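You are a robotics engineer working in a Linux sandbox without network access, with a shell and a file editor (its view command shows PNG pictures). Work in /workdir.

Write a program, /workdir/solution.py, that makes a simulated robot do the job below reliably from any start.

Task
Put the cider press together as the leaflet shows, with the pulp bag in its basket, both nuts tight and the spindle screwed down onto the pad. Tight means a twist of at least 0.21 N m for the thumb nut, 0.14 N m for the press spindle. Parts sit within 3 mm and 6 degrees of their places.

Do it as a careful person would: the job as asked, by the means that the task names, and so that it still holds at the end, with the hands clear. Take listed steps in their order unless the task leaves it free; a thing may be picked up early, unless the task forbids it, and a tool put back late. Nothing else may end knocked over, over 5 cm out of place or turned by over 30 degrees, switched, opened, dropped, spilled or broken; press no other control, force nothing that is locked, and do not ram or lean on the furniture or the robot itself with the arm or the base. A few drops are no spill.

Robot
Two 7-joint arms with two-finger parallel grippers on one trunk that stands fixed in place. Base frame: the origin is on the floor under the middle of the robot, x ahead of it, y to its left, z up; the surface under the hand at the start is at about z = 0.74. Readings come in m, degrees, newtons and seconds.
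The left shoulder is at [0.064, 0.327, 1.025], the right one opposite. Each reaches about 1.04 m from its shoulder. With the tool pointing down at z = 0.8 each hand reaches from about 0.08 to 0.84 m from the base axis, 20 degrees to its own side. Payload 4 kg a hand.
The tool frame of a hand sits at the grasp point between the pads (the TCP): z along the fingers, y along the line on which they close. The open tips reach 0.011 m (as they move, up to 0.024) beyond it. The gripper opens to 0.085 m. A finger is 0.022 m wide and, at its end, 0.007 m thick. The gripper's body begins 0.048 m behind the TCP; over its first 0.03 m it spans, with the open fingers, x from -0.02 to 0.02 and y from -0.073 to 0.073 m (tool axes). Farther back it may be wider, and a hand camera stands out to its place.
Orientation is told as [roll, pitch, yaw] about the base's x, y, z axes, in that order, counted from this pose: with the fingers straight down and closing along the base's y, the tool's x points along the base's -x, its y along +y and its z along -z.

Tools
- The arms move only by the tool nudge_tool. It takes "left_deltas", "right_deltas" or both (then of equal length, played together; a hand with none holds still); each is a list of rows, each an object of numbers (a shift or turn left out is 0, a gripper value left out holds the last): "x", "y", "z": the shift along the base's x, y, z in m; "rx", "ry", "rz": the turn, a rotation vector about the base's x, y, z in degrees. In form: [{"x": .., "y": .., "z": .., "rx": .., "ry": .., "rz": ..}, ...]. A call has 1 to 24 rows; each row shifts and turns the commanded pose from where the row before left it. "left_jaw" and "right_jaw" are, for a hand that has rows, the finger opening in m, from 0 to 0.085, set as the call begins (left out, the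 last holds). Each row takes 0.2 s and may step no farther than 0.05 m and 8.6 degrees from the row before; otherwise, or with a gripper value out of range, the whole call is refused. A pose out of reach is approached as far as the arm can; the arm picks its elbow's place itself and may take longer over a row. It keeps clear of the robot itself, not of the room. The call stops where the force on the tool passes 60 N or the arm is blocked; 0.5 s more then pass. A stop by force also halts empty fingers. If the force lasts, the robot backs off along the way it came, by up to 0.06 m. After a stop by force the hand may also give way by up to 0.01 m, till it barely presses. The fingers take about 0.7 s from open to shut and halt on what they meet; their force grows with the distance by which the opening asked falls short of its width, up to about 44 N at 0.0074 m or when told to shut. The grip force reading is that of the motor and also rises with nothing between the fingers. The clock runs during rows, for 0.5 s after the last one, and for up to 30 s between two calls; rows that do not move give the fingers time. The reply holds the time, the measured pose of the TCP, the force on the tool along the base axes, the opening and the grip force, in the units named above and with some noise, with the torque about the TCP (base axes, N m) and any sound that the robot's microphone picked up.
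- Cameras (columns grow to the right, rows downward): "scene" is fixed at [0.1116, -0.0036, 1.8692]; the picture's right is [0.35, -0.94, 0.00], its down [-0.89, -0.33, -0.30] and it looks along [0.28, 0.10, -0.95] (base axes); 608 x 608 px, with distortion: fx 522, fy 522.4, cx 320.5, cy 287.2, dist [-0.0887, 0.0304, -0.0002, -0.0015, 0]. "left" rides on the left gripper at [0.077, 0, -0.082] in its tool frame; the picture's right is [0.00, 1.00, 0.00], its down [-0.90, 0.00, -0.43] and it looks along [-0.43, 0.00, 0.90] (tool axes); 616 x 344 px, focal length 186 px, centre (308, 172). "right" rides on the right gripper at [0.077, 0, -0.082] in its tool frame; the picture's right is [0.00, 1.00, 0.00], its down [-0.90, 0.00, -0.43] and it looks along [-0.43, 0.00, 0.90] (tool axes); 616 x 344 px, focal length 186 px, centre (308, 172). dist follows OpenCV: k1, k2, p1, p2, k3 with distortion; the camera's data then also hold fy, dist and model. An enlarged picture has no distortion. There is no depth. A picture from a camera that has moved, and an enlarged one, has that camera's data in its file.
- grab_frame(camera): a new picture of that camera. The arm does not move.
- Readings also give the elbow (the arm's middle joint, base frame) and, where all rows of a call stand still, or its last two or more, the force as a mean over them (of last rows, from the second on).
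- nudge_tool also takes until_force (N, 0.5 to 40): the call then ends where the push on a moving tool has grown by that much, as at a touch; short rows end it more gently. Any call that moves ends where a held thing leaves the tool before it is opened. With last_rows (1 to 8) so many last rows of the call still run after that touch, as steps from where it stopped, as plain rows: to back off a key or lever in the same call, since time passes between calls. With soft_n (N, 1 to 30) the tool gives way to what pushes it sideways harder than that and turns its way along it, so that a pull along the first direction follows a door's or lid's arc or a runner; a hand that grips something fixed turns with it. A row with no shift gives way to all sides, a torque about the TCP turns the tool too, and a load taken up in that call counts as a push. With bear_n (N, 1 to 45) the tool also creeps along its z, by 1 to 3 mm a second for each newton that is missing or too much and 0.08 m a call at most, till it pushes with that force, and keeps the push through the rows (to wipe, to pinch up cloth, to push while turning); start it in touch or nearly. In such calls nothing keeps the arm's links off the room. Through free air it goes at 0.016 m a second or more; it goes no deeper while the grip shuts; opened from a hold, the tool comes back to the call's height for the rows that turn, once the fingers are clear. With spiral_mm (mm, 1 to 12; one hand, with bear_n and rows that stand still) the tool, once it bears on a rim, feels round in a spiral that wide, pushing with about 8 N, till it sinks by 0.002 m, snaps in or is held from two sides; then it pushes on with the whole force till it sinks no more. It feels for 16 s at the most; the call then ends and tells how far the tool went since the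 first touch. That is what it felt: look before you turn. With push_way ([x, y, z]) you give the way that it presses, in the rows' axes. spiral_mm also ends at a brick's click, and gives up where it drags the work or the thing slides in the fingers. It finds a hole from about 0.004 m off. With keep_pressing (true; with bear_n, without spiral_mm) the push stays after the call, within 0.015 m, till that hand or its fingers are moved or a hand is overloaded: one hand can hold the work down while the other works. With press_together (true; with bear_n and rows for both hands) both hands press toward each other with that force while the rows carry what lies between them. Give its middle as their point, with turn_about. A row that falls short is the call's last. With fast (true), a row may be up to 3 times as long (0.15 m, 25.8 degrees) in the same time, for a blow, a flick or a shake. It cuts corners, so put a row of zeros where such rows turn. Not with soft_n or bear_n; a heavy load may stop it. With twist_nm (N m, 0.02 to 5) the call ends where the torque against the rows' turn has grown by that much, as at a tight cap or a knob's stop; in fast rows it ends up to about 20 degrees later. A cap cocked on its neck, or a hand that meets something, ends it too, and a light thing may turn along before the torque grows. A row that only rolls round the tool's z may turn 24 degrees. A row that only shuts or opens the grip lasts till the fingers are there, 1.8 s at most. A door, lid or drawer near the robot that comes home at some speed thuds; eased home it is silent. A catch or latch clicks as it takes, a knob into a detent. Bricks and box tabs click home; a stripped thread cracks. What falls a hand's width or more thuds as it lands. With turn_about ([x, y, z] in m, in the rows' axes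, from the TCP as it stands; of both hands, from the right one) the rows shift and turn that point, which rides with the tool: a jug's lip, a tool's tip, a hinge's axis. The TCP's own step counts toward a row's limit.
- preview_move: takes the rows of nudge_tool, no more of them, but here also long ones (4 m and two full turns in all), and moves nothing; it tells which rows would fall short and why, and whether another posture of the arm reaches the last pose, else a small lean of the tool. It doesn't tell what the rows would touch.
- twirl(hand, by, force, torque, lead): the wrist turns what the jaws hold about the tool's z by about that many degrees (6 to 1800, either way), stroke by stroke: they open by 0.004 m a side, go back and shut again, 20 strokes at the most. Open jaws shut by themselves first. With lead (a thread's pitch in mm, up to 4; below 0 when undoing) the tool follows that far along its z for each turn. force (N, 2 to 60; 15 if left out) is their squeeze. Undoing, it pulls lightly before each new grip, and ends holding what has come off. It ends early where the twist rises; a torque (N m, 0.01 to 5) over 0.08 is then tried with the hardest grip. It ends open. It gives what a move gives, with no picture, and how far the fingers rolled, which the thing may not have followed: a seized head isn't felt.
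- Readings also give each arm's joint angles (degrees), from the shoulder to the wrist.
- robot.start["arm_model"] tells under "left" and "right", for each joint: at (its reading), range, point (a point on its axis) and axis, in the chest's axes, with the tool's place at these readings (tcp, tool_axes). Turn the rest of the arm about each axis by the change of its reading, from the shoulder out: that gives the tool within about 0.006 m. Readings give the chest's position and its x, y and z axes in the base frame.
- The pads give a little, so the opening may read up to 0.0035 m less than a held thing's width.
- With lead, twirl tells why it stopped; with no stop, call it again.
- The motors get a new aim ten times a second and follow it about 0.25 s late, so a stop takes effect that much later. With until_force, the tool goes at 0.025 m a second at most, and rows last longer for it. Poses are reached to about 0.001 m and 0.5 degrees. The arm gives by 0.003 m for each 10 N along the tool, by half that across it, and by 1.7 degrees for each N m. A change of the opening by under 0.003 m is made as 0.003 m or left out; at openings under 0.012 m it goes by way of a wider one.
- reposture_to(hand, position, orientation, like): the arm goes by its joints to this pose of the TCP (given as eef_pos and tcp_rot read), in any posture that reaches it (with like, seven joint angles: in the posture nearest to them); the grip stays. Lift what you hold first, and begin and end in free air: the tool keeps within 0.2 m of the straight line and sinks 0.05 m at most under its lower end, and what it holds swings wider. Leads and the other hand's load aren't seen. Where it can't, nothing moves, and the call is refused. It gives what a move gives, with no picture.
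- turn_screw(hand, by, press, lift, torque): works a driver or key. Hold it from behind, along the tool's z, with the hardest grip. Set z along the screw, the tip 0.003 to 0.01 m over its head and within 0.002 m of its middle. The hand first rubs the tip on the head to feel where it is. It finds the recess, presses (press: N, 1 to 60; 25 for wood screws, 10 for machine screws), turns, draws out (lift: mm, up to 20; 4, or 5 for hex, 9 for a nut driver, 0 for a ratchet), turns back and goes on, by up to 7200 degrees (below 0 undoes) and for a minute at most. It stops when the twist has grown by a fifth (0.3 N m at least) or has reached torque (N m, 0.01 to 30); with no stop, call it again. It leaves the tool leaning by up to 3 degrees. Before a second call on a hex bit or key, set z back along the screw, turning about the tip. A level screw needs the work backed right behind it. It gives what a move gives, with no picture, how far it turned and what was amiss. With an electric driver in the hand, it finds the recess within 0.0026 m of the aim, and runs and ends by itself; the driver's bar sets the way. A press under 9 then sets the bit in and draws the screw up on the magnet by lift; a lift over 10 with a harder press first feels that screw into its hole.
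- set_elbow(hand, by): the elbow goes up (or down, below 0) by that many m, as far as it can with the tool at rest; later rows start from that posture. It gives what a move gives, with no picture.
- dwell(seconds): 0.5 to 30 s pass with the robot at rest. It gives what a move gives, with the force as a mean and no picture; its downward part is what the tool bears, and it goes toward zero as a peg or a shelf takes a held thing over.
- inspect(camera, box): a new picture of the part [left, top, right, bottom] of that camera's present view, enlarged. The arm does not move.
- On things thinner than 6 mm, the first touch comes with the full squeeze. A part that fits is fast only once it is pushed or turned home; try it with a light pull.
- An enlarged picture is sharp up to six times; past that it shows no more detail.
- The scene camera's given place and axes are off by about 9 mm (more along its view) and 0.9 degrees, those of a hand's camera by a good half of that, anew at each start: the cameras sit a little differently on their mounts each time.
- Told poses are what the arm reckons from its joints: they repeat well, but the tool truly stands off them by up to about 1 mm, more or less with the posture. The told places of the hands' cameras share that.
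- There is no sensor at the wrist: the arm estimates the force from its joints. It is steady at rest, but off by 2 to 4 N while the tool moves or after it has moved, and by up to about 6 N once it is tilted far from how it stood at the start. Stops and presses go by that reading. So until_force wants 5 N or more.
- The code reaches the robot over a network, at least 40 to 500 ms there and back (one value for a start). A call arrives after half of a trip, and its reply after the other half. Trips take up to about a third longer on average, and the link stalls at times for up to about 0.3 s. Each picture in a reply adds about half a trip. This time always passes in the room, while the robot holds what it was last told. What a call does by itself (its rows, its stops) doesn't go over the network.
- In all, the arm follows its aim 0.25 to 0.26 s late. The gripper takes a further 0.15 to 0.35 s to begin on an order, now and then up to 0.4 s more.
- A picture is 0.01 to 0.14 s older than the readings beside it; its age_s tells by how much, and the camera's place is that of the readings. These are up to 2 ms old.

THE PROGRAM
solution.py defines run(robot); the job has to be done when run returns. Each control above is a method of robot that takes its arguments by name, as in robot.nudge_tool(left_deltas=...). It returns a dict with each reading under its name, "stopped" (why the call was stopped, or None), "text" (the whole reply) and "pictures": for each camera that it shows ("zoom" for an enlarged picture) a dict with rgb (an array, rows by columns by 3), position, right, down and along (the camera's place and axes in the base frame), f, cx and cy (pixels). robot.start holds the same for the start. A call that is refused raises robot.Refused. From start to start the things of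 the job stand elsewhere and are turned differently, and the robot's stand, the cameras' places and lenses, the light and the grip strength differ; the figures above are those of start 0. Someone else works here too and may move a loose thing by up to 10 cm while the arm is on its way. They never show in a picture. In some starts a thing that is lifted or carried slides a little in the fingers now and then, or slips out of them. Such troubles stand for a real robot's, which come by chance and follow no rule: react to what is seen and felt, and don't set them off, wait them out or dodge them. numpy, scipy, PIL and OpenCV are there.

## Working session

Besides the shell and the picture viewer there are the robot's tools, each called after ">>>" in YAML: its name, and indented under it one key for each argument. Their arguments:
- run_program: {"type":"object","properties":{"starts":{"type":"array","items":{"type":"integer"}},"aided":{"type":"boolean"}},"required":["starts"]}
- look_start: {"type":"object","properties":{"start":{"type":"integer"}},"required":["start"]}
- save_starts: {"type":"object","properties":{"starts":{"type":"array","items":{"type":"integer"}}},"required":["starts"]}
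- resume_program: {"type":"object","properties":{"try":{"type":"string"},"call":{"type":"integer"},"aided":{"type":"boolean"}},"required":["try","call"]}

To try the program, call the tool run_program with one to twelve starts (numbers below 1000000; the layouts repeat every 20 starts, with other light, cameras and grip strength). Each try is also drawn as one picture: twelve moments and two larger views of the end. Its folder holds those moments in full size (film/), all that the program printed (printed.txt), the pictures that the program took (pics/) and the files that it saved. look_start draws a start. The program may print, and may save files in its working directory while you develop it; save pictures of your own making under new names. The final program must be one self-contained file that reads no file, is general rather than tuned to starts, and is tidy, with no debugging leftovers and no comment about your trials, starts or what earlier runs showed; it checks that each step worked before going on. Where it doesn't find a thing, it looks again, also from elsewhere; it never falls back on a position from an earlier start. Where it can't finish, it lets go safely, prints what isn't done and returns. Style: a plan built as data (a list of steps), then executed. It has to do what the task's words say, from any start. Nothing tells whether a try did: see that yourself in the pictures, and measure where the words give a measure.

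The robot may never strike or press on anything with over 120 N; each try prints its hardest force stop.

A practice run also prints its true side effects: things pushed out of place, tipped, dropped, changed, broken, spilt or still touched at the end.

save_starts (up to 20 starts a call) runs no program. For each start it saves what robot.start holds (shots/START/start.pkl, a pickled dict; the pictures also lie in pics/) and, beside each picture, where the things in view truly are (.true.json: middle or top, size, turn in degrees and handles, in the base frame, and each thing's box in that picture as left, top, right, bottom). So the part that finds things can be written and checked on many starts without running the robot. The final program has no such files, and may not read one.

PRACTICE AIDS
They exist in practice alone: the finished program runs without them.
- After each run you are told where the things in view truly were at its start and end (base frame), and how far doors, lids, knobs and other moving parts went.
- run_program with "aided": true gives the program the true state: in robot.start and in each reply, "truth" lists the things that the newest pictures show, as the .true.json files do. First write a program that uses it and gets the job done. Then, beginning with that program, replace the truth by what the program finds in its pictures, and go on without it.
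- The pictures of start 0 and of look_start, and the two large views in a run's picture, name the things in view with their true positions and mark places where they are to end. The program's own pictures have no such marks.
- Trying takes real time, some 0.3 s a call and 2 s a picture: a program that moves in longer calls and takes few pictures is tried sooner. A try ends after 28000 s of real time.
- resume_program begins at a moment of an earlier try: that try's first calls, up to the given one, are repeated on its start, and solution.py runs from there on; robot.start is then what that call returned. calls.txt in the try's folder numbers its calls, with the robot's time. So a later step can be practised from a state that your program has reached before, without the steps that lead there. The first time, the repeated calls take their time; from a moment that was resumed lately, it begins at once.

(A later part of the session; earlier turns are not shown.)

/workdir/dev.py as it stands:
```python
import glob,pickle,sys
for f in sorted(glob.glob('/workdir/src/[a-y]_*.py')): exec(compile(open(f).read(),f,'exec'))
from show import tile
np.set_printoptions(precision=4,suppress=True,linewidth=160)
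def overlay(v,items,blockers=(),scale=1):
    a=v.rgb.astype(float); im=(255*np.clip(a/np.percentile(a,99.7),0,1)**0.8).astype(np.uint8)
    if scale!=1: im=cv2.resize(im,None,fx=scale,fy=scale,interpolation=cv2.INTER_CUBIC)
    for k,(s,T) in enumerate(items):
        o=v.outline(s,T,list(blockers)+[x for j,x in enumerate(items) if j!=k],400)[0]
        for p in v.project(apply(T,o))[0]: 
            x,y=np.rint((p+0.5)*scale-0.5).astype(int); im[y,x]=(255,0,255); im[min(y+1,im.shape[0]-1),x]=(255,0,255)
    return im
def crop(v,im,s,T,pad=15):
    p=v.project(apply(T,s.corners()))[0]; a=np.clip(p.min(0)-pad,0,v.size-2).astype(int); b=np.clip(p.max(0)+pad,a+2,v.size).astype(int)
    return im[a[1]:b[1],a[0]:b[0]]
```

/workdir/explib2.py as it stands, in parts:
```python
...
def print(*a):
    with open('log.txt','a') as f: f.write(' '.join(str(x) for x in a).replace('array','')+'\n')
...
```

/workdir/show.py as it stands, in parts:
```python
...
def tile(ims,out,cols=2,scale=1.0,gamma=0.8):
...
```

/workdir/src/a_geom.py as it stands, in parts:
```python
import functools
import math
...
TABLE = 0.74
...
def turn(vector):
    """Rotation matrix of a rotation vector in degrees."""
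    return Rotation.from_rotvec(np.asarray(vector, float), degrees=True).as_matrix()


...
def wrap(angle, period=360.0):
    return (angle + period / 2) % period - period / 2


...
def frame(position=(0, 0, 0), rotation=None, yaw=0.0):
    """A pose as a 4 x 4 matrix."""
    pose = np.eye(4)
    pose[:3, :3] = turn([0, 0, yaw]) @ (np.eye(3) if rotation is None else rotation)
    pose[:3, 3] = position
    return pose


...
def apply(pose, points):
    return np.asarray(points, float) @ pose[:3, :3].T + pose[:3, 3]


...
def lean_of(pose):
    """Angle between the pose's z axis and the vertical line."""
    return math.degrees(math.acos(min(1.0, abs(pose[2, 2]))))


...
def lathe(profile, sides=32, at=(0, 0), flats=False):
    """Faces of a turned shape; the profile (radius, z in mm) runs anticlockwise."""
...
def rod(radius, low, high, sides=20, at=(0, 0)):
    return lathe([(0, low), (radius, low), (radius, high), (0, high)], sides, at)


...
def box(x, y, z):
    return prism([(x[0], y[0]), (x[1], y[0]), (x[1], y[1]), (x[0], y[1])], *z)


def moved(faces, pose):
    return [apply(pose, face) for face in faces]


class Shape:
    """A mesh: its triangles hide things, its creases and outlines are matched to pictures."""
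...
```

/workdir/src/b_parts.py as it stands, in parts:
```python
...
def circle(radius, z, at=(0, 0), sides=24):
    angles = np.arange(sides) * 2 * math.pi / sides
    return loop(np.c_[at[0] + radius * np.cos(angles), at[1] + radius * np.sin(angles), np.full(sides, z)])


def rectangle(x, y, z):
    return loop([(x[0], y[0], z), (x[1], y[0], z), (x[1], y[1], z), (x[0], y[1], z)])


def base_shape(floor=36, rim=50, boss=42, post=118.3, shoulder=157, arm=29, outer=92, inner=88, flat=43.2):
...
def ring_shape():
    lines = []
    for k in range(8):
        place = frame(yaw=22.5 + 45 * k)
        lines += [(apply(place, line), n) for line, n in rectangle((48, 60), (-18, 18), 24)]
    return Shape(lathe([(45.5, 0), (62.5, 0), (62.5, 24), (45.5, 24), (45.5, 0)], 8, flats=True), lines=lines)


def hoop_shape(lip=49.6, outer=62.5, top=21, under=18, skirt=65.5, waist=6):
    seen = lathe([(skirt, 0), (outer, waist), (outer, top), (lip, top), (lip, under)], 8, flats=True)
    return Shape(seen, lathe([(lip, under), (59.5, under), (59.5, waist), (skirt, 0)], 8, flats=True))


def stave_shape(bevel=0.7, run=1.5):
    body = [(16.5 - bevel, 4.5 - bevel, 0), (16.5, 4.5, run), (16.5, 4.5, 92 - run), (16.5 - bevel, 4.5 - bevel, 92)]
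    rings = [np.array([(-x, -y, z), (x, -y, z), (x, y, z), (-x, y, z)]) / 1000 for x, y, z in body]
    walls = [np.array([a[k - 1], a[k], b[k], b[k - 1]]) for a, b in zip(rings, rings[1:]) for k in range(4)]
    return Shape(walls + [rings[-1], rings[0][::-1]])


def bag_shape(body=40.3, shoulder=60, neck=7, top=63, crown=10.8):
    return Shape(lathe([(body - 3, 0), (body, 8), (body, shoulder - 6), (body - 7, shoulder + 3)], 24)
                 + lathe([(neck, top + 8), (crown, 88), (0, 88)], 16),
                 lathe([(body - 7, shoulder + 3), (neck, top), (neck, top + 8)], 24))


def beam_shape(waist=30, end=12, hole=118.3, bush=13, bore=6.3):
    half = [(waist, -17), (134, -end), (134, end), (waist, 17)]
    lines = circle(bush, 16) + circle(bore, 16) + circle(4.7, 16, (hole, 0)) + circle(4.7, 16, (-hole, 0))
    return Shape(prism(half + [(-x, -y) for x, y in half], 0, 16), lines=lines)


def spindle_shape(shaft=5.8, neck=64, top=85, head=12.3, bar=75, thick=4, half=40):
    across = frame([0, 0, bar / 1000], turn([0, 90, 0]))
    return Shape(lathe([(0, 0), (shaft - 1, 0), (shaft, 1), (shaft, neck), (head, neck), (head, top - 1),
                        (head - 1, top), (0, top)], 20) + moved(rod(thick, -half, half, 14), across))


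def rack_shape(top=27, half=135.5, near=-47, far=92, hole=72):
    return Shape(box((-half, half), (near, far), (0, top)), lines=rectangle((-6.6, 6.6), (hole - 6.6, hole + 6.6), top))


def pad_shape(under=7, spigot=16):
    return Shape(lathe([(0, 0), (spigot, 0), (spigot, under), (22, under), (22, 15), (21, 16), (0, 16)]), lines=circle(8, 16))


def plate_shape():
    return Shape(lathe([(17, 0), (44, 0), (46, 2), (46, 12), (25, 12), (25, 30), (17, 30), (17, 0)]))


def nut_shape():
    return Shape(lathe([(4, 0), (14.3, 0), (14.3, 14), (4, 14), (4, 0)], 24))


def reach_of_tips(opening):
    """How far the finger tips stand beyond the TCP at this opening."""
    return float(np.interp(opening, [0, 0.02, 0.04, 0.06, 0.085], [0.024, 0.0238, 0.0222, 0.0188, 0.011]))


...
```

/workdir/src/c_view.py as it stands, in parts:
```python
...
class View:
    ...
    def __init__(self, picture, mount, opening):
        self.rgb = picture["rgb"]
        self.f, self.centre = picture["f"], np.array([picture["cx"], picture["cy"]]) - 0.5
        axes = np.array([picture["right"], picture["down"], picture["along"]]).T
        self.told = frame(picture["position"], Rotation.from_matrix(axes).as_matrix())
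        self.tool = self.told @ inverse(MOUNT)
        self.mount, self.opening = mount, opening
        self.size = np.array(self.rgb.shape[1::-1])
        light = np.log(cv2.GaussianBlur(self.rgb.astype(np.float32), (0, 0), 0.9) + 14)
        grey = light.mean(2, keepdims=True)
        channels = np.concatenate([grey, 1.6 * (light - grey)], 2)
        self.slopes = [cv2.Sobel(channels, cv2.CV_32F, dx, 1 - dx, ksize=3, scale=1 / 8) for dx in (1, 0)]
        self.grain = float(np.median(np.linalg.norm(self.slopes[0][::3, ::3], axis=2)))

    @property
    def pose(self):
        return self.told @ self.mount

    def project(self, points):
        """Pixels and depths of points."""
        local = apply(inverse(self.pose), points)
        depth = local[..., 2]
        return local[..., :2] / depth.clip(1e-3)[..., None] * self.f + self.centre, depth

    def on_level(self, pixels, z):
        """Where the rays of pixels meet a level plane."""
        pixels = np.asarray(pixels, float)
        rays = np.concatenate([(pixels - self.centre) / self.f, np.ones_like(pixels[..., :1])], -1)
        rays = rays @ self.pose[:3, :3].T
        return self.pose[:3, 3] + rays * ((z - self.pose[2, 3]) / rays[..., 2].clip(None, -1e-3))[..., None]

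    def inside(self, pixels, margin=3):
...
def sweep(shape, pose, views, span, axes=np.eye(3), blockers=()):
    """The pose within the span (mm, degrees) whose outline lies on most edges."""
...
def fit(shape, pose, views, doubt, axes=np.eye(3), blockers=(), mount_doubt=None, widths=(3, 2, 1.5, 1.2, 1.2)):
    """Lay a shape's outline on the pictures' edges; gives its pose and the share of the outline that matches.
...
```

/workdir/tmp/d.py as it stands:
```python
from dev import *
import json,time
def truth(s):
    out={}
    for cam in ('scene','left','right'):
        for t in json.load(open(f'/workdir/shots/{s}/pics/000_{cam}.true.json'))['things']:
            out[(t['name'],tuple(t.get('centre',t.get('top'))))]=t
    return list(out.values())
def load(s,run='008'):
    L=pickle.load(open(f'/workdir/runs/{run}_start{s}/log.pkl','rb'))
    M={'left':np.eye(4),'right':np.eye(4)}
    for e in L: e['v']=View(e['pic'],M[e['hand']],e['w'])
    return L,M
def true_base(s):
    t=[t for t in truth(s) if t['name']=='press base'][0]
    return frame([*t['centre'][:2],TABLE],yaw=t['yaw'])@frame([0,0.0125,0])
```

```bash
cd /workdir
python3 - <<'E'
import re
p='/workdir/src/b_parts.py'
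s=open(p).read()
i=s.index('def reach_of_tips')
s=s[:i]+'''def leaflet_shape():
    slope = frame(rotation=turn([0, -60, 0]))
    rules = [((8, y, 0), (272, y, 0)) for y in range(-200, 201, 100)]
    rules += [((x, -200, 0), (x, 200, 0)) for x in range(8, 273, 88)]
    lines = [line for line, _ in rectangle((0, 320), (-210, 210), 0)] + list(np.array(rules) / 1000)
    strips = [face for x in range(0, 320, 10) for face in box((x, x + 10), (-210, 210), (-1, 0))[4:5]]
    return Shape([], moved(strips, slope), [(apply(slope, line), slope[:3, 2]) for line in lines])


def apple_shape():
    return Shape(lathe([(0, 0), (25, 3), (39, 22), (41, 42), (35, 63), (18, 76), (0, 80)], 16))


def reach_of_tips(opening):
    """How far the finger tips stand beyond the TCP at this opening."""
    return math.sqrt(0.0575 ** 2 - (opening / 2 - 0.0055) ** 2) - 0.0332


def pads_shape(opening, half=11, thick=7.2, short=1.5, length=37.5, inner=0):
    gap, tip = 500 * opening + inner, 1000 * reach_of_tips(opening)
    return Shape([face for y in ((gap, gap + thick), (-gap - thick, -gap))
                  for face in box((-half, half), y, (tip - length, tip - short))])


@functools.lru_cache(None)
def fingers(opening):
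    """The gripper in its own frame, a little larger than it is."""
    gap, tip = 500 * opening, 1000 * reach_of_tips(opening)
    faces = box((-22, 22), (-40, 40), (-120, -48))
    for side in (-1, 1):
        for x, y, z in (((-12, 12), (gap - 0.7, gap + 8.5), (tip - 39, tip)),
                        ((-9, 9), (gap + 6, gap + 16), (tip - 45, tip - 4)),
                        ((-21, 21), (gap, gap + 22), (tip - 60, tip - 36)),
                        ((-21, 21), (gap, 75), (-80, tip - 52))):
            faces += box(x, sorted((side * y[0], side * y[1])), z)
    return Shape([], faces)


@dataclasses.dataclass(eq=False)
class Kind:
    """A sort of thing: what it looks like and how it may lie on the table."""
    name: str
    shape: Shape
    period: float                       # the turn after which it looks the same; 0 if it is round
    paint: tuple = None                 # hue, its spread and the saturation; None for bare metal
    painted: Shape = None               # the coloured portion, if it is not the whole
    rests: tuple = (np.eye(4),)


GREEN = (160, 25, 0.28)
BASE = Kind("press base", base_shape(), 360, GREEN)
RACK = Kind("rack", rack_shape(), 360, (10, 15, 0.35))
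RING = Kind("pocket ring", ring_shape(), 45)
HOOP = Kind("top hoop", hoop_shape(), 45)
STAVE = Kind("stave", stave_shape(), 180, (38, 12, 0.35))
BAG = Kind("pulp bag", bag_shape(), 0, (39, 12, 0.16))
PLATE = Kind("pressing plate", plate_shape(), 0, (28, 9, 0.33))
PAD = Kind("pressure pad", pad_shape(), 0, GREEN)
BEAM = Kind("cross beam", beam_shape(), 180, GREEN)
NUT = Kind("thumb nut", nut_shape(), 0, (50, 12, 0.6))
SPINDLE = Kind("spindle", spindle_shape(), 180, GREEN, Shape(rod(12.3, 64, 85)),
               (np.eye(4), frame([0, 0.074, 0.0048], turn([84.5, 0, 0]))))
LEAFLET = Kind("leaflet", leaflet_shape(), 360)
APPLE = Kind("apple", apple_shape(), 0, (28, 30, 0.5))
'''
open(p,'w').write(s)
p='/workdir/src/a_geom.py'
s=open(p).read().replace('import functools','import dataclasses\nimport functools\nimport itertools')
open(p,'w').write(s)
p='/workdir/src/c_view.py'
s=open(p).read()
s=s.replace("        self.slopes = [","        self.channels = channels - np.median(channels[grey[..., 0] >= np.median(grey)], 0)\n        self.slopes = [")
open(p,'w').write(s)
E
cat > src/d_find.py <<'E'
# ---------------------------------------------------------------- finding things

class Grid:
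    """A plan of a piece of the table; rows run along x, columns along y."""

    def __init__(self, low, high, cell):
        self.low, self.cell = np.array(low, float), cell
        self.size = tuple(np.rint((np.array(high) - self.low) / cell).astype(int) + 1)

    def points(self, z):
        x, y = np.indices(self.size) * self.cell + self.low[:, None, None]
        return np.stack([x, y, np.full(self.size, z)], -1)

    def relief(self, solids):
        """The greatest height of these posed shapes over each cell; 0 where there is none."""
        heights = np.zeros(self.size, np.float32)
        triangles = np.concatenate([apply(pose, shape.triangles) for shape, pose in solids])
        corners = np.rint((triangles[..., :2] - self.low)[..., ::-1] / self.cell * 16).astype(np.int32)
        tops = triangles[..., 2].max(1)
        for k in np.argsort(tops):
            cv2.fillConvexPoly(heights, corners[k], float(tops[k]), shift=4)
        return heights

    def read(self, plan, points):
        index = np.rint((points[..., :2] - self.low) / self.cell).astype(int).clip(0, np.array(self.size) - 1)
        return plan[index[..., 0], index[..., 1]]


def grown(plan, cells):
    return cv2.dilate(plan, cv2.getStructuringElement(cv2.MORPH_ELLIPSE, (2 * cells + 1,) * 2))


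def likeness(channels, paint):
    """How much each pixel looks like this paint."""
    grey, red, green, blue = np.moveaxis(channels, -1, 0)
    a, b = (red - (green + blue) / 2) / 1.6, 0.866 * (green - blue) / 1.6
    saturation = np.hypot(a, b)
    if paint is None:
        return np.exp(-(saturation / 0.2) ** 2) * (1 - np.exp(-(grey / 0.3) ** 2))
    hue, spread, least = paint
    return np.exp(-(wrap(np.degrees(np.arctan2(b, a)) - hue) / spread) ** 4) * (2 * saturation / least - 1).clip(0, 1)


def grain_of(plan, floor):
    """The direction of the edges in a plan, as two layers that are near 0 where there are none."""
    dx, dy = (cv2.Sobel(plan, cv2.CV_32F, d, 1 - d, scale=1 / 8).reshape(*plan.shape[:2], -1) for d in (1, 0))
    strength = (dx ** 2 + dy ** 2).sum(2) + floor ** 2
    return np.stack([(dx ** 2 - dy ** 2).sum(2) / strength, (2 * dx * dy).sum(2) / strength], -1)


def plan_of(views, grid, z, paint):
    """Paint and edges of what the views show on a level, averaged over the views."""
    points = grid.points(z)
    total, count = np.zeros((*grid.size, 3), np.float32), np.zeros(grid.size, np.float32)
    for view in views:
        pixels, depth = view.project(points)
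        seen = view.inside(pixels, 4) & (depth > 0.02)
        seen &= cv2.remap(view.free, pixels.astype(np.float32), None, cv2.INTER_NEAREST) > 0
        plan = cv2.remap(view.channels, pixels.astype(np.float32), None, cv2.INTER_LINEAR)
        weight = seen * (view.pose[2, 3] - z) ** 2 / ((points - view.pose[:3, 3]) ** 2).sum(2)
        total += np.dstack([likeness(plan, paint), grain_of(plan, 0.04)]) * weight[..., None]
        count += weight
    return total / count.clip(0.05)[..., None]


@functools.lru_cache(None)
def stencils(kind, rest, cell):
    """The level on which a kind is sought, and for each turn its pose and the stencil of its paint and edges."""
    mark = Shape(box((0, 5), (-210, 210), (0, 4))) if kind is LEAFLET else kind.shape
    radius = np.linalg.norm(apply(kind.rests[rest], mark.triangles)[..., :2], axis=2).max()
    half = (math.ceil(radius / cell) + 5) * cell
    fine = Grid((-half - cell / 3,) * 2, (half + cell / 3,) * 2, cell / 3)
    period = 360 if rest else kind.period
    yaws = np.linspace(0, period, math.ceil(math.radians(period) * radius / 0.012) or 1, endpoint=False)
    found, level = [], 0.0
    for yaw in yaws[np.abs(wrap(yaws)) < 40] if kind is LEAFLET else yaws:
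        pose = frame(yaw=yaw) @ kind.rests[rest]
        heights = fine.relief([(mark, pose)])
        level = float(np.median(heights[heights > 0]))
        inside, steps = (cv2.resize(np.float32(layer), None, fx=1 / 3, fy=1 / 3, interpolation=cv2.INTER_AREA)
                         for layer in (fine.relief([(kind.painted or mark, pose)]) > 0,
                                       (heights > 0) + ((heights - level) / 0.01).clip(0, 1)))
        around = grown(inside, 4) - grown(inside, 1)
        edges = grain_of(steps, 0.1)
        found.append((pose, np.dstack([inside / inside.sum() - around / around.sum(), edges / (edges ** 2).sum()])))
    return TABLE + level, found


def guesses(kind, views, grid, taken, most):
    """The poses on the table at which the views look most like this kind, best first."""
    found = []
    for rest in range(len(kind.rests)):
        level, turns = stencils(kind, rest, grid.cell)
        plan = plan_of(views, grid, level, kind.paint)
        scores = np.array([cv2.filter2D(plan[..., k], -1, stencil[..., k], borderType=cv2.BORDER_CONSTANT)
                           for _, stencil in turns for k in range(3)]).reshape(len(turns), 3, *grid.size)
        weights = (0, 1, 1) if kind is LEAFLET else (1, 1, 1)
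        scores = np.tensordot(np.float32(weights), scores, (0, 1))
        best = scores.max(0) * ~taken
        for _ in range(most):
            cell = np.unravel_index(best.argmax(), grid.size)
            place = np.r_[grid.low + np.array(cell) * grid.cell, TABLE]
            found.append((float(best[cell]), frame(place) @ turns[scores[:, cell[0], cell[1]].argmax()][0]))
            cv2.circle(best, (int(cell[1]), int(cell[0])), round(0.025 / grid.cell), 0, -1)
    return sorted(found, key=lambda guess: -guess[0])
E
python3 - <<'E'
p='/workdir/src/c_view.py'
s=open(p).read()
s=s.replace('''    def project(self, points):''','''    @property
    def free(self):
        """A mask of the pixels that the fingers do not hide."""
        mask = np.ones(self.rgb.shape[:2], np.uint8)
        pixels, depth = self.project(apply(self.tool, fingers(round(self.opening, 3)).triangles))
        for corners in pixels[(depth > 0.005).all(1)]:
            cv2.fillConvexPoly(mask, np.rint(corners).astype(np.int32), 0)
        return mask

    def project(self, points):''')
open(p,'w').write(s)
E
cat > tmp/f1.py <<'E'
from d import *
cal=pickle.load(open('tmp/cal.pkl','rb'))
G=Grid((0.15,-0.7),(0.95,0.75),0.003)
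for s in map(int,sys.argv[1:]):
    L,M=load(s)
    for h in M: M[h][:]=cal[s][h]
    V=[e['v'] for e in L if e['tag']=='survey']
    T=truth(s); solids=[]; taken=np.zeros(G.size,bool)
    print('start',s)
    for kind,n in ((BASE,1),(LEAFLET,1),(RACK,1),(BEAM,1),(RING,1),(HOOP,1),(PLATE,1),(BAG,1),(APPLE,3),(NUT,2),(PAD,1),(SPINDLE,1)):
        t0=time.time(); tk=taken|(G.points(0)[...,0]<0.55) if kind is LEAFLET else taken
        g=guesses(kind,V,G,tk,n+2); t1=time.time(); R=[]
        for sc,P in g:
            P=sweep(kind.shape,P,V,(6,40 if kind is LEAFLET else 6,0,0,0,4*(kind.period>0)),blockers=solids); P,sh=fit(kind.shape,P,V,(3,3,0,0,0,2*(kind.period>0)),blockers=solids)
            R.append((sc,sh,P))
        R.sort(key=lambda r:-r[0]*r[1])
        err=[min([np.hypot(*(np.array(t['centre'][:2])-P[:2,3]))*1e3 for t in T if t['name']==kind.name] or [-1]) for _,_,P in R[:n]]
        print(f'  {kind.name:15s}',' '.join(f'{a:.2f}/{b:.2f}' for a,b,_ in R),'err',np.round(err),R[0][2][:2,3].round(3),round(lean_of(R[0][2])),f'{t1-t0:.1f} {time.time()-t1:.1f}')
        solids+=[(kind.shape,P) for _,_,P in R[:n]]
        taken=G.relief(solids)>0
    tile([overlay(v,solids) for v in V],f'tmp/f{s}.png',3,0.8,1)
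E
./py tmp/f1.py 1 2 7
```

```text
start 1
  press base      1.53/0.73 0.88/0.33 0.97/0.30 err [12.] [0.413 0.096] 0 2.2 0.3
  leaflet         0.86/0.59 0.88/0.57 0.84/0.57 err [-1] [0.658 0.143] 0 0.6 0.3
  rack            1.58/0.91 1.58/0.88 1.08/0.67 err [-1] [0.432 0.424] 0 1.8 0.1
  cross beam      1.68/0.80 1.46/0.61 1.39/0.62 err [0.] [ 0.509 -0.253] 0 1.0 0.2
  pocket ring     0.84/0.45 0.81/0.38 0.70/0.36 err [17.] [0.254 0.38 ] 0 0.2 0.2
  top hoop        0.84/0.44 0.69/0.46 0.83/0.34 err [18.] [ 0.344 -0.151] 0 0.2 0.2
  pressing plate  1.64/0.74 0.80/0.41 0.63/0.41 err [2.] [ 0.3   -0.323] 0 0.2 0.2
  pulp bag        1.14/0.67 1.08/0.41 1.06/0.37 err [1.] [0.278 0.622] 0 0.2 0.1
  apple           1.03/0.43 1.10/0.34 0.89/0.32 0.63/0.35 0.68/0.29 err [-1 -1 -1] [ 0.753 -0.406] 0 0.2 0.2
  thumb nut       1.88/0.71 1.84/0.61 0.82/0.49 0.78/0.00 err [  0. 218.] [0.542 0.093] 0 0.2 0.2
  pressure pad    1.71/0.83 0.87/0.52 0.75/0.33 err [0.] [0.582 0.214] 0 0.2 0.2
  spindle         1.34/0.72 0.61/0.49 0.62/0.43 0.64/0.34 0.66/0.22 0.54/0.14 err [-1] [0.571 0.333] 0 1.4 0.4
start 2
  press base      1.66/0.69 0.94/0.27 0.93/0.27 err [12.] [ 0.47  -0.006] 0 1.9 0.2
  leaflet         0.83/0.51 0.80/0.51 0.80/0.51 err [-1] [0.735 0.067] 0 0.5 0.2
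  rack            1.49/0.86 1.50/0.84 1.15/0.60 err [-1] [0.567 0.34 ] 0 1.7 0.2
  cross beam      1.74/0.80 1.46/0.66 1.43/0.65 err [1.] [ 0.554 -0.415] 0 1.0 0.1
  pocket ring     0.77/0.45 0.99/0.35 0.75/0.42 err [16.] [0.377 0.229] 0 0.2 0.2
  top hoop        1.03/0.47 0.77/0.34 0.76/0.34 err [19.] [ 0.421 -0.228] 0 0.2 0.2
  pressing plate  1.59/0.78 0.61/0.37 0.59/0.38 err [1.] [ 0.362 -0.474] 0 0.2 0.2
  pulp bag        1.15/0.70 1.43/0.44 1.23/0.32 err [2.] [0.396 0.435] 0 0.2 0.1
  apple           1.11/0.52 1.15/0.31 0.68/0.44 0.63/0.22 0.78/0.15 err [-1 -1 -1] [ 0.372 -0.471] 0 0.2 0.2
  thumb nut       1.93/0.66 1.81/0.49 0.60/0.71 0.74/0.46 err [422.   3.] [ 0.354 -0.372] 0 0.2 0.2
  pressure pad    1.78/0.67 0.62/0.34 0.63/0.29 err [1.] [ 0.677 -0.005] 0 0.2 0.2
  spindle         1.22/0.73 0.92/0.44 0.94/0.41 0.96/0.35 0.48/0.64 0.47/0.42 err [-1] [0.688 0.477] 84 1.3 0.4
start 7
  press base      1.59/0.62 0.95/0.31 0.91/0.26 err [11.] [ 0.469 -0.001] 0 1.9 0.3
  leaflet         0.76/0.26 0.70/0.26 0.69/0.26 err [-1] [0.69  0.437] 0 0.5 0.2
  rack            1.51/0.76 1.52/0.74 1.09/0.53 err [-1] [0.55  0.325] 0 1.7 0.2
  cross beam      1.67/0.79 1.40/0.64 1.44/0.55 err [2.] [ 0.629 -0.333] 0 1.0 0.2
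  pocket ring     0.96/0.42 0.84/0.43 0.84/0.36 err [558.] [ 0.361 -0.311] 0 0.2 0.2
  top hoop        0.96/0.49 0.80/0.46 0.86/0.40 err [2.] [ 0.357 -0.307] 0 0.2 0.1
  pressing plate  1.72/0.70 0.67/0.46 0.59/0.42 err [4.] [ 0.318 -0.476] 0 0.2 0.1
  pulp bag        1.27/0.70 1.28/0.39 1.09/0.40 err [2.] [0.408 0.462] 0 0.2 0.1
  apple           1.05/0.54 0.98/0.44 0.98/0.33 1.20/0.21 0.83/0.28 err [-1 -1 -1] [ 0.332 -0.471] 0 0.2 0.2
  thumb nut       1.88/0.78 1.82/0.59 0.70/0.45 0.59/0.34 err [  4. 342.] [ 0.439 -0.507] 0 0.2 0.2
  pressure pad    1.75/0.78 0.74/0.55 0.89/0.34 err [2.] [ 0.473 -0.347] 0 0.3 0.2
  spindle         1.08/0.32 0.84/0.33 0.72/0.38 0.53/0.46 0.53/0.44 0.50/0.29 err [-1] [ 0.645 -0.275] 0 1.4 0.5
```

```bash
cd /workdir && cat > tmp/f2.py <<'E'
from d import *
cal=pickle.load(open('tmp/cal.pkl','rb'))
G=Grid((0.15,-0.7),(0.95,0.75),0.003)
ims=[]
for s,k in ((1,RING),(7,SPINDLE)):
    L,M=load(s)
    for h in M: M[h][:]=cal[s][h]
    V=[e['v'] for e in L if e['tag']=='survey']
    lv,st=stencils(k,len(k.rests)-1,0.003); p=plan_of(V,G,lv,k.paint); print(lv)
    im=np.dstack([p[...,0],p[...,1]/2+.5,p[...,2]/2+.5]); a=st[0][1]; a=a/abs(a).max((0,1))/2+.5; im[:len(a),:len(a)]=a
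    ims.append(255*im.clip(0,1))
tile(ims,'tmp/o.png',1,2.4,1)
E
./py tmp/f2.py
```

```text
0.7640000002086162
0.756424860805273
```

View /workdir/tmp/o.png

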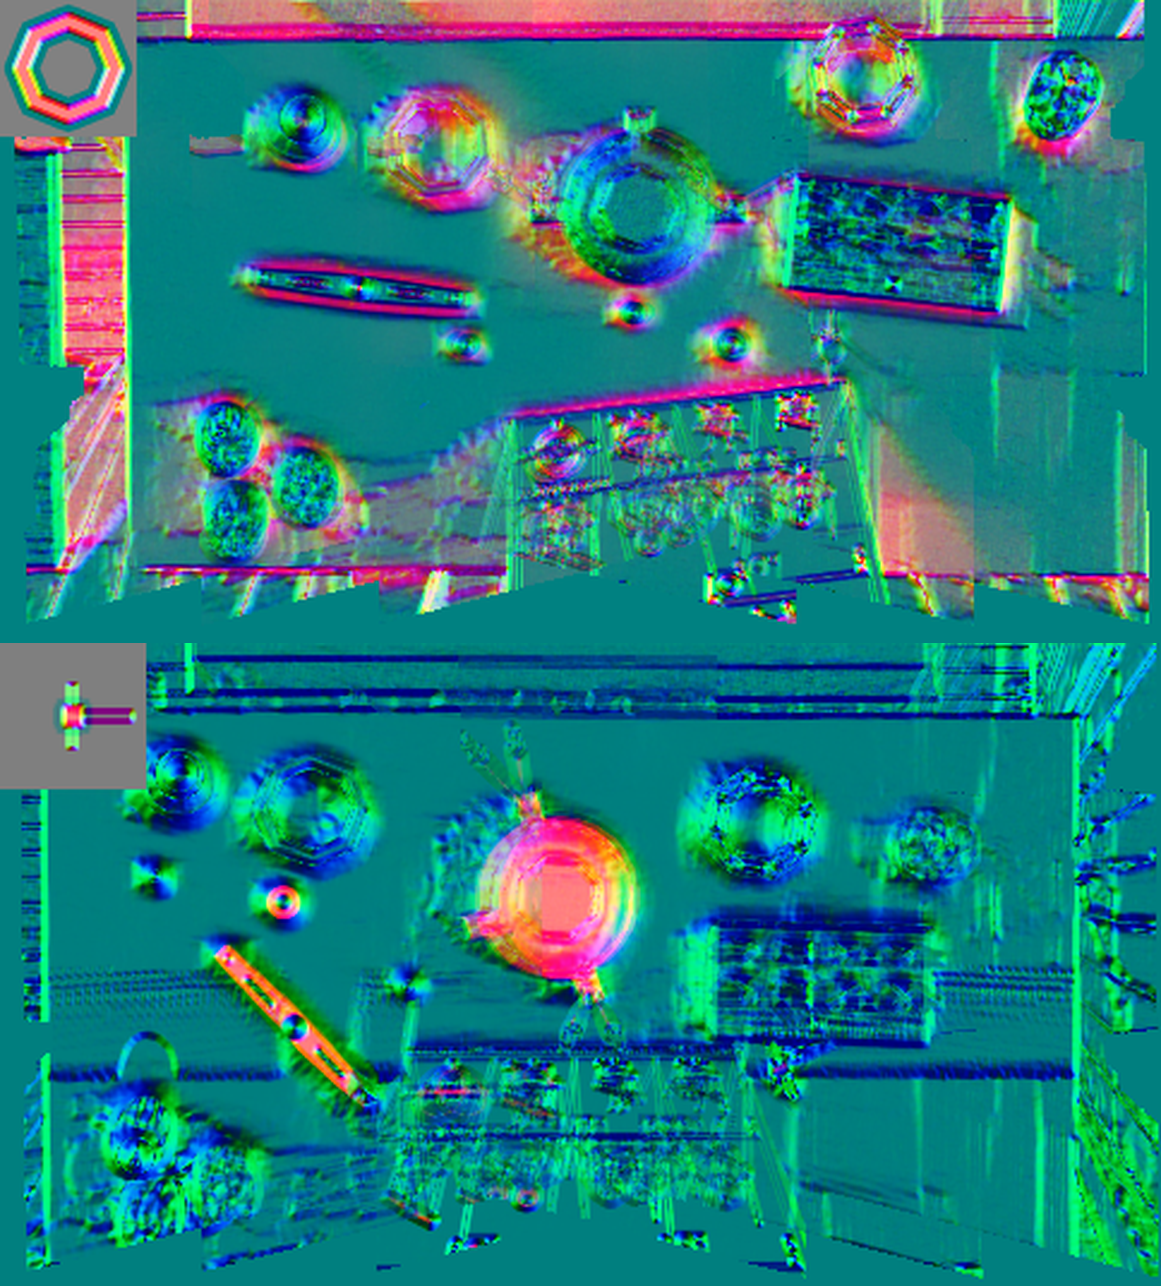

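```bash
cd /workdir && python3 - <<'E'
p='/workdir/src/c_view.py'
s=open(p).read()
i=s.index('    @property\n    def free'); j=s.index('    def project')
s=s[:i]+'''    def free(self, solids, z):
        """A mask of the pixels at which neither the fingers nor these solids hide a level."""
        mask = np.ones(self.rgb.shape[:2], np.uint8)
        solids = [(fingers(round(self.opening, 3)), self.tool), *solids]
        triangles = np.concatenate([apply(pose, shape.triangles) for shape, pose in solids])
        pixels, depth = self.project(triangles[triangles[..., 2].min(1) > z])
        for corners in pixels[(depth > 0.005).all(1)]:
            cv2.fillConvexPoly(mask, np.rint(corners).astype(np.int32), 0)
        return mask

'''+s[j:]
open(p,'w').write(s)
p='/workdir/src/d_find.py'
s=open(p).read()
s=s.replace("def plan_of(views, grid, z, paint):","def plan_of(views, grid, z, paint, solids):").replace("view.free,","view.free(solids, z),")
s=s.replace("grain_of(plan, 0.04)","grain_of(plan, 0.1)")
s=s.replace('''        edges = grain_of(steps, 0.1)
        found.append((pose, np.dstack([inside / inside.sum() - around / around.sum(), edges / (edges ** 2).sum()])))''','''        edges = grain_of(steps, 0.25)
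        sharp = edges - 0.7 * cv2.GaussianBlur(edges, (0, 0), 2)
        found.append((pose, np.dstack([inside / inside.sum() - around / around.sum(), sharp / (sharp * edges).sum()])))''')
s=s.replace("def guesses(kind, views, grid, taken, most):","def guesses(kind, views, grid, solids, most):")
s=s.replace("plan_of(views, grid, level, kind.paint)","plan_of(views, grid, level, kind.paint, solids)")
s=s.replace("    found = []\n    for rest","    found = []\n    taken = grown(grid.relief(solids), 3) > TABLE + 0.002 if solids else np.zeros(grid.size, bool)\n    if kind is LEAFLET:\n        taken |= grid.points(0)[..., 0] < 0.55\n    for rest")
s=s.replace("round(0.025 / grid.cell)","round((0.07 if kind in (LEAFLET, APPLE) else 0.025) / grid.cell)")
s=s.replace("(0, 1, 1) if kind is LEAFLET else (1, 1, 1)","{LEAFLET: (0, 1, 1), APPLE: (1, 0, 0)}.get(kind, (1, 1, 1))")
open(p,'w').write(s)
p='/workdir/src/b_parts.py'
s=open(p).read().replace("GREEN = (160, 25, 0.28)","GREEN = (148, 42, 0.26)")
open(p,'w').write(s)
p='/workdir/tmp/f1.py'
s=open(p).read().replace("guesses(kind,V,G,tk,n+2)","guesses(kind,V,G,solids,8 if kind is LEAFLET else n+2)").replace("for a,b,_ in R)","for a,b,_ in R[:n+2])").replace(",f'{t1-t0:.1f} {time.time()-t1:.1f}'","")
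open(p,'w').write(s)
E
./py tmp/f1.py 1 2 3 4 5 6 7 8 9 10 | sort -s -k1,2 | grep -v start | cut -c3-110
```

```text
apple           0.61/0.43 0.62/0.34 0.51/0.32 0.37/0.33 0.37/0.20 err [-1 -1 -1] [ 0.753 -0.406] 0
apple           0.61/0.45 0.66/0.36 0.55/0.36 0.36/0.30 0.36/0.22 err [-1 -1 -1] [ 0.808 -0.399] 0
apple           0.62/0.45 0.63/0.29 0.62/0.25 0.16/0.21 0.09/0.16 err [-1 -1 -1] [ 0.799 -0.502] 0
apple           0.66/0.45 0.70/0.32 0.73/0.28 0.13/0.59 0.09/0.15 err [-1 -1 -1] [ 0.81  -0.556] 0
apple           0.67/0.31 0.17/0.52 0.46/0.15 0.14/0.35 0.11/0.23 err [-1 -1 -1] [ 0.755 -0.523] 0
apple           0.68/0.29 0.25/0.40 0.47/0.12 0.13/0.26 0.19/0.16 err [-1 -1 -1] [ 0.802 -0.484] 0
apple           0.69/0.35 0.49/0.44 0.42/0.46 0.51/0.37 0.11/0.19 err [-1 -1 -1] [ 0.712 -0.468] 0
apple           0.70/0.33 0.48/0.44 0.54/0.34 0.28/0.54 0.19/0.25 err [-1 -1 -1] [ 0.713 -0.467] 0
apple           0.70/0.45 0.43/0.58 0.68/0.32 0.73/0.23 0.09/0.14 err [-1 -1 -1] [ 0.808 -0.551] 0
apple           0.76/0.44 0.80/0.34 0.68/0.33 0.40/0.51 0.12/0.24 err [-1 -1 -1] [ 0.76  -0.497] 0
cross beam      1.45/0.80 1.26/0.61 1.18/0.62 err [0.] [ 0.509 -0.253] 0
cross beam      1.51/0.80 1.25/0.66 1.23/0.65 err [1.] [ 0.554 -0.415] 0
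cross beam      1.31/0.77 1.14/0.61 1.15/0.58 err [1.] [ 0.572 -0.187] 0
cross beam      1.48/0.84 1.29/0.65 1.21/0.63 err [1.] [ 0.529 -0.311] 0
cross beam      1.49/0.71 1.20/0.54 1.22/0.52 err [2.] [ 0.592 -0.305] 0
cross beam      1.48/0.73 1.23/0.59 1.18/0.56 err [1.] [ 0.565 -0.336] 0
cross beam      1.50/0.79 1.26/0.64 1.23/0.55 err [2.] [ 0.629 -0.333] 0
cross beam      1.66/0.82 1.36/0.63 1.30/0.63 err [0.] [ 0.643 -0.22 ] 0
cross beam      1.54/0.91 1.31/0.68 1.21/0.67 err [3.] [ 0.593 -0.373] 0
cross beam      1.53/0.73 1.27/0.54 1.22/0.52 err [2.] [ 0.616 -0.25 ] 0
leaflet         0.48/0.54 0.47/0.44 0.55/0.33 err [-1] [0.66  0.017] 0
leaflet         0.48/0.55 0.43/0.42 0.50/0.17 err [-1] [ 0.695 -0.117] 0
leaflet         0.52/0.61 0.48/0.40 0.49/0.30 err [-1] [ 0.81  -0.016] 0
leaflet         0.60/0.51 0.51/0.41 0.50/0.41 err [-1] [0.735 0.067] 0
leaflet         0.62/0.62 0.54/0.51 0.53/0.45 err [-1] [ 0.699 -0.007] 0
leaflet         0.64/0.57 0.58/0.50 0.56/0.49 err [-1] [ 0.656 -0.003] 0
leaflet         0.66/0.47 0.55/0.41 0.57/0.39 err [-1] [ 0.707 -0.104] 0
leaflet         0.67/0.56 0.58/0.42 0.56/0.39 err [-1] [0.693 0.115] 0
leaflet         0.76/0.61 0.65/0.46 0.65/0.42 err [-1] [0.637 0.048] 0
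leaflet         0.91/0.57 0.76/0.54 0.71/0.57 err [-1] [ 0.883 -0.266] 0
pocket ring     0.58/0.45 0.52/0.38 0.46/0.27 err [17.] [0.254 0.38 ] 0
pocket ring     0.50/0.51 0.68/0.36 0.52/0.45 err [8.] [0.374 0.25 ] 0
pocket ring     0.55/0.45 0.49/0.42 0.55/0.36 err [14.] [0.309 0.329] 0
pocket ring     0.58/0.61 0.65/0.39 0.45/0.42 err [1.] [0.342 0.22 ] 0
pocket ring     0.53/0.60 0.66/0.35 0.53/0.28 err [2.] [0.298 0.269] 0
pocket ring     0.55/0.45 0.53/0.43 0.52/0.33 err [21.] [0.369 0.212] 0
pocket ring     0.60/0.42 0.56/0.43 0.54/0.36 err [558.] [ 0.361 -0.311] 0
pocket ring     0.58/0.43 0.51/0.44 0.54/0.35 err [16.] [0.429 0.285] 0
pocket ring     0.56/0.47 0.58/0.44 0.58/0.38 err [13.] [0.35  0.304] 0
pocket ring     0.54/0.75 0.62/0.39 0.47/0.34 err [1.] [0.366 0.336] 0
press base      1.36/0.73 0.67/0.27 0.67/0.25 err [12.] [0.413 0.096] 0
press base      1.43/0.69 0.72/0.27 0.72/0.26 err [12.] [ 0.47  -0.006] 0
press base      1.33/0.70 0.73/0.30 0.72/0.29 err [12.] [0.392 0.097] 0
press base      1.31/0.67 0.71/0.30 0.67/0.25 err [10.] [ 0.397 -0.045] 0
press base      1.38/0.64 0.72/0.27 0.72/0.26 err [11.] [ 0.427 -0.008] 0
press base      1.33/0.64 0.71/0.27 0.69/0.24 err [12.] [ 0.501 -0.041] 0
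press base      1.35/0.62 0.72/0.28 0.70/0.25 err [11.] [ 0.469 -0.001] 0
press base      1.40/0.72 0.69/0.29 0.70/0.26 err [10.] [0.477 0.075] 0
press base      1.29/0.72 0.71/0.27 0.70/0.25 err [11.] [0.367 0.056] 0
press base      1.37/0.74 0.69/0.32 0.68/0.30 err [12.] [0.428 0.041] 0
pressing plate  1.41/0.74 0.61/0.41 0.49/0.48 err [2.] [ 0.3   -0.323] 0
pressing plate  1.32/0.78 0.45/0.33 0.40/0.36 err [1.] [ 0.362 -0.474] 0
pressing plate  1.50/0.86 0.53/0.46 0.53/0.40 err [2.] [ 0.406 -0.359] 0
pressing plate  1.44/0.78 0.48/0.43 0.52/0.40 err [2.] [ 0.338 -0.516] 0
pressing plate  1.53/0.76 0.72/0.44 0.57/0.45 err [3.] [ 0.39  -0.427] 0
pressing plate  1.54/0.79 0.62/0.42 0.56/0.39 err [1.] [ 0.385 -0.504] 0
pressing plate  1.46/0.70 0.52/0.46 0.49/0.40 err [4.] [ 0.318 -0.476] 0
pressing plate  1.50/0.84 0.52/0.46 0.50/0.34 err [0.] [ 0.442 -0.378] 0
pressing plate  1.55/0.87 0.56/0.49 0.56/0.43 err [2.] [ 0.418 -0.456] 0
pressing plate  1.57/0.83 0.61/0.44 0.61/0.43 err [1.] [ 0.385 -0.415] 0
pressure pad    1.55/0.83 0.63/0.54 0.54/0.63 err [0.] [0.582 0.214] 0
pressure pad    1.64/0.67 0.43/0.50 0.41/0.29 err [1.] [ 0.677 -0.005] 0
pressure pad    1.63/0.79 0.49/0.57 0.47/0.31 err [1.] [ 0.492 -0.1  ] 0
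pressure pad    1.67/0.75 0.50/0.36 0.42/0.42 err [1.] [ 0.638 -0.161] 0
pressure pad    1.59/0.81 0.58/0.50 0.47/0.42 err [3.] [ 0.508 -0.225] 0
pressure pad    1.51/0.79 0.41/0.56 0.43/0.45 err [1.] [ 0.29  -0.064] 0
pressure pad    1.61/0.78 0.43/0.41 0.40/0.35 err [2.] [ 0.473 -0.347] 0
pressure pad    1.72/0.85 0.44/0.41 0.40/0.18 err [0.] [ 0.556 -0.404] 0
pressure pad    1.50/0.88 0.52/0.48 0.45/0.46 err [2.] [ 0.327 -0.327] 0
pressure pad    1.64/0.87 0.47/0.63 0.49/0.56 err [1.] [ 0.484 -0.19 ] 0
pulp bag        1.04/0.67 0.94/0.41 0.87/0.37 err [1.] [0.278 0.622] 0
pulp bag        0.94/0.70 1.03/0.32 0.72/0.31 err [2.] [0.396 0.435] 0
pulp bag        1.03/0.65 0.85/0.41 0.85/0.33 err [1.] [0.333 0.502] 0
pulp bag        0.82/0.64 0.90/0.42 1.02/0.35 err [1.] [0.332 0.4  ] 0
pulp bag        1.00/0.64 0.86/0.41 0.96/0.36 err [1.] [0.316 0.452] 0
pulp bag        0.93/0.66 0.98/0.46 0.99/0.32 err [2.] [0.302 0.392] 0
pulp bag        1.12/0.70 1.14/0.39 0.75/0.44 err [2.] [0.408 0.462] 0
pulp bag        1.20/0.65 0.92/0.33 0.60/0.29 err [2.] [0.422 0.468] 0
pulp bag        1.13/0.71 1.06/0.49 1.03/0.41 err [1.] [0.387 0.484] 0
pulp bag        0.86/0.70 0.98/0.43 1.04/0.39 err [1.] [0.701 0.373] 0
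rack            1.13/0.83 1.14/0.80 0.78/0.61 err [-1] [0.65  0.357] 0
rack            1.28/0.82 1.27/0.79 0.97/0.54 err [-1] [0.449 0.339] 0
rack            1.29/0.78 1.29/0.77 0.95/0.59 err [-1] [0.533 0.262] 0
rack            1.32/0.79 1.34/0.76 0.96/0.52 err [-1] [0.497 0.276] 0
rack            1.36/0.85 1.34/0.83 1.03/0.63 err [-1] [0.483 0.462] 0
rack            1.42/0.86 1.44/0.84 1.05/0.60 err [-1] [0.567 0.34 ] 0
rack            1.43/0.76 1.44/0.74 1.03/0.52 err [-1] [0.55  0.325] 0
rack            1.47/0.86 1.48/0.82 1.13/0.60 err [-1] [0.509 0.354] 0
rack            1.50/0.85 1.52/0.80 1.06/0.58 err [-1] [0.511 0.346] 0
rack            1.51/0.91 1.51/0.88 1.00/0.67 err [-1] [0.432 0.424] 0
spindle         0.58/0.62 0.86/0.32 0.51/0.33 err [-1] [0.646 0.34 ] 84
spindle         0.96/0.58 0.55/0.39 0.77/0.26 err [-1] [0.588 0.478] 0
spindle         0.96/0.70 0.88/0.39 0.85/0.34 err [-1] [0.751 0.385] 84
spindle         1.00/0.81 0.59/0.38 0.52/0.37 err [-1] [0.506 0.402] 0
spindle         1.09/0.68 0.98/0.37 0.87/0.42 err [-1] [0.529 0.07 ] 84
spindle         1.12/0.73 0.53/0.40 0.43/0.33 err [-1] [0.688 0.477] 84
spindle         1.15/0.62 0.47/0.46 0.65/0.27 err [-1] [0.676 0.198] 84
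spindle         1.15/0.76 0.87/0.63 0.84/0.35 err [-1] [0.453 0.542] 84
spindle         1.18/0.59 0.69/0.28 0.57/0.30 err [-1] [0.546 0.255] 84
spindle         1.29/0.72 0.51/0.47 0.60/0.32 err [-1] [0.571 0.333] 0
thumb nut       1.91/0.71 1.85/0.61 0.68/0.49 0.72/0.45 err [  0. 218.] [0.542 0.093] 0
thumb nut       1.98/0.66 1.82/0.49 0.56/0.46 0.58/0.41 err [422.   3.] [ 0.354 -0.372] 0
thumb nut       2.00/0.74 1.95/0.67 0.76/0.59 0.67/0.49 err [389.   1.] [ 0.537 -0.363] 0
thumb nut       1.99/0.72 1.97/0.65 0.91/0.75 0.60/0.33 err [220.   1.] [ 0.426 -0.409] 0
thumb nut       1.87/0.68 1.80/0.57 0.93/0.53 0.56/0.52 err [359.   2.] [ 0.278 -0.449] 0
thumb nut       1.82/0.58 1.73/0.45 0.60/0.40 0.55/0.41 err [237.   2.] [ 0.465 -0.4  ] 0
thumb nut       1.89/0.78 1.89/0.59 0.85/0.67 0.48/0.50 err [  4. 342.] [ 0.439 -0.507] 0
thumb nut       1.92/0.63 1.87/0.60 0.53/0.46 0.45/0.51 err [360.   1.] [ 0.765 -0.269] 0
thumb nut       1.94/0.71 1.97/0.69 0.56/0.55 0.54/0.46 err [82.  2.] [ 0.546 -0.061] 0
thumb nut       1.95/0.76 1.99/0.71 0.86/0.60 0.56/0.45 err [  1. 205.] [ 0.492 -0.273] 0
top hoop        0.56/0.44 0.40/0.29 0.41/0.26 err [18.] [ 0.344 -0.151] 0
top hoop        0.69/0.47 0.52/0.42 0.44/0.28 err [19.] [ 0.421 -0.228] 0
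top hoop        0.53/0.40 0.40/0.38 0.42/0.33 err [19.] [ 0.356 -0.138] 0
top hoop        0.48/0.79 0.66/0.48 0.43/0.27 err [1.] [ 0.389 -0.289] 0
top hoop        0.68/0.38 0.49/0.45 0.48/0.27 err [21.] [ 0.346 -0.241] 0
top hoop        0.57/0.72 0.48/0.38 0.44/0.28 err [2.] [ 0.443 -0.286] 0
top hoop        0.47/0.65 0.54/0.47 0.49/0.29 err [558.] [0.374 0.249] 0
top hoop        0.65/0.75 0.49/0.62 0.38/0.45 err [0.] [ 0.463 -0.181] 0
top hoop        0.56/0.50 0.60/0.45 0.47/0.46 err [482.] [0.337 0.287] 0
top hoop        0.60/0.81 0.51/0.38 0.46/0.36 err [0.] [ 0.361 -0.181] 0
```

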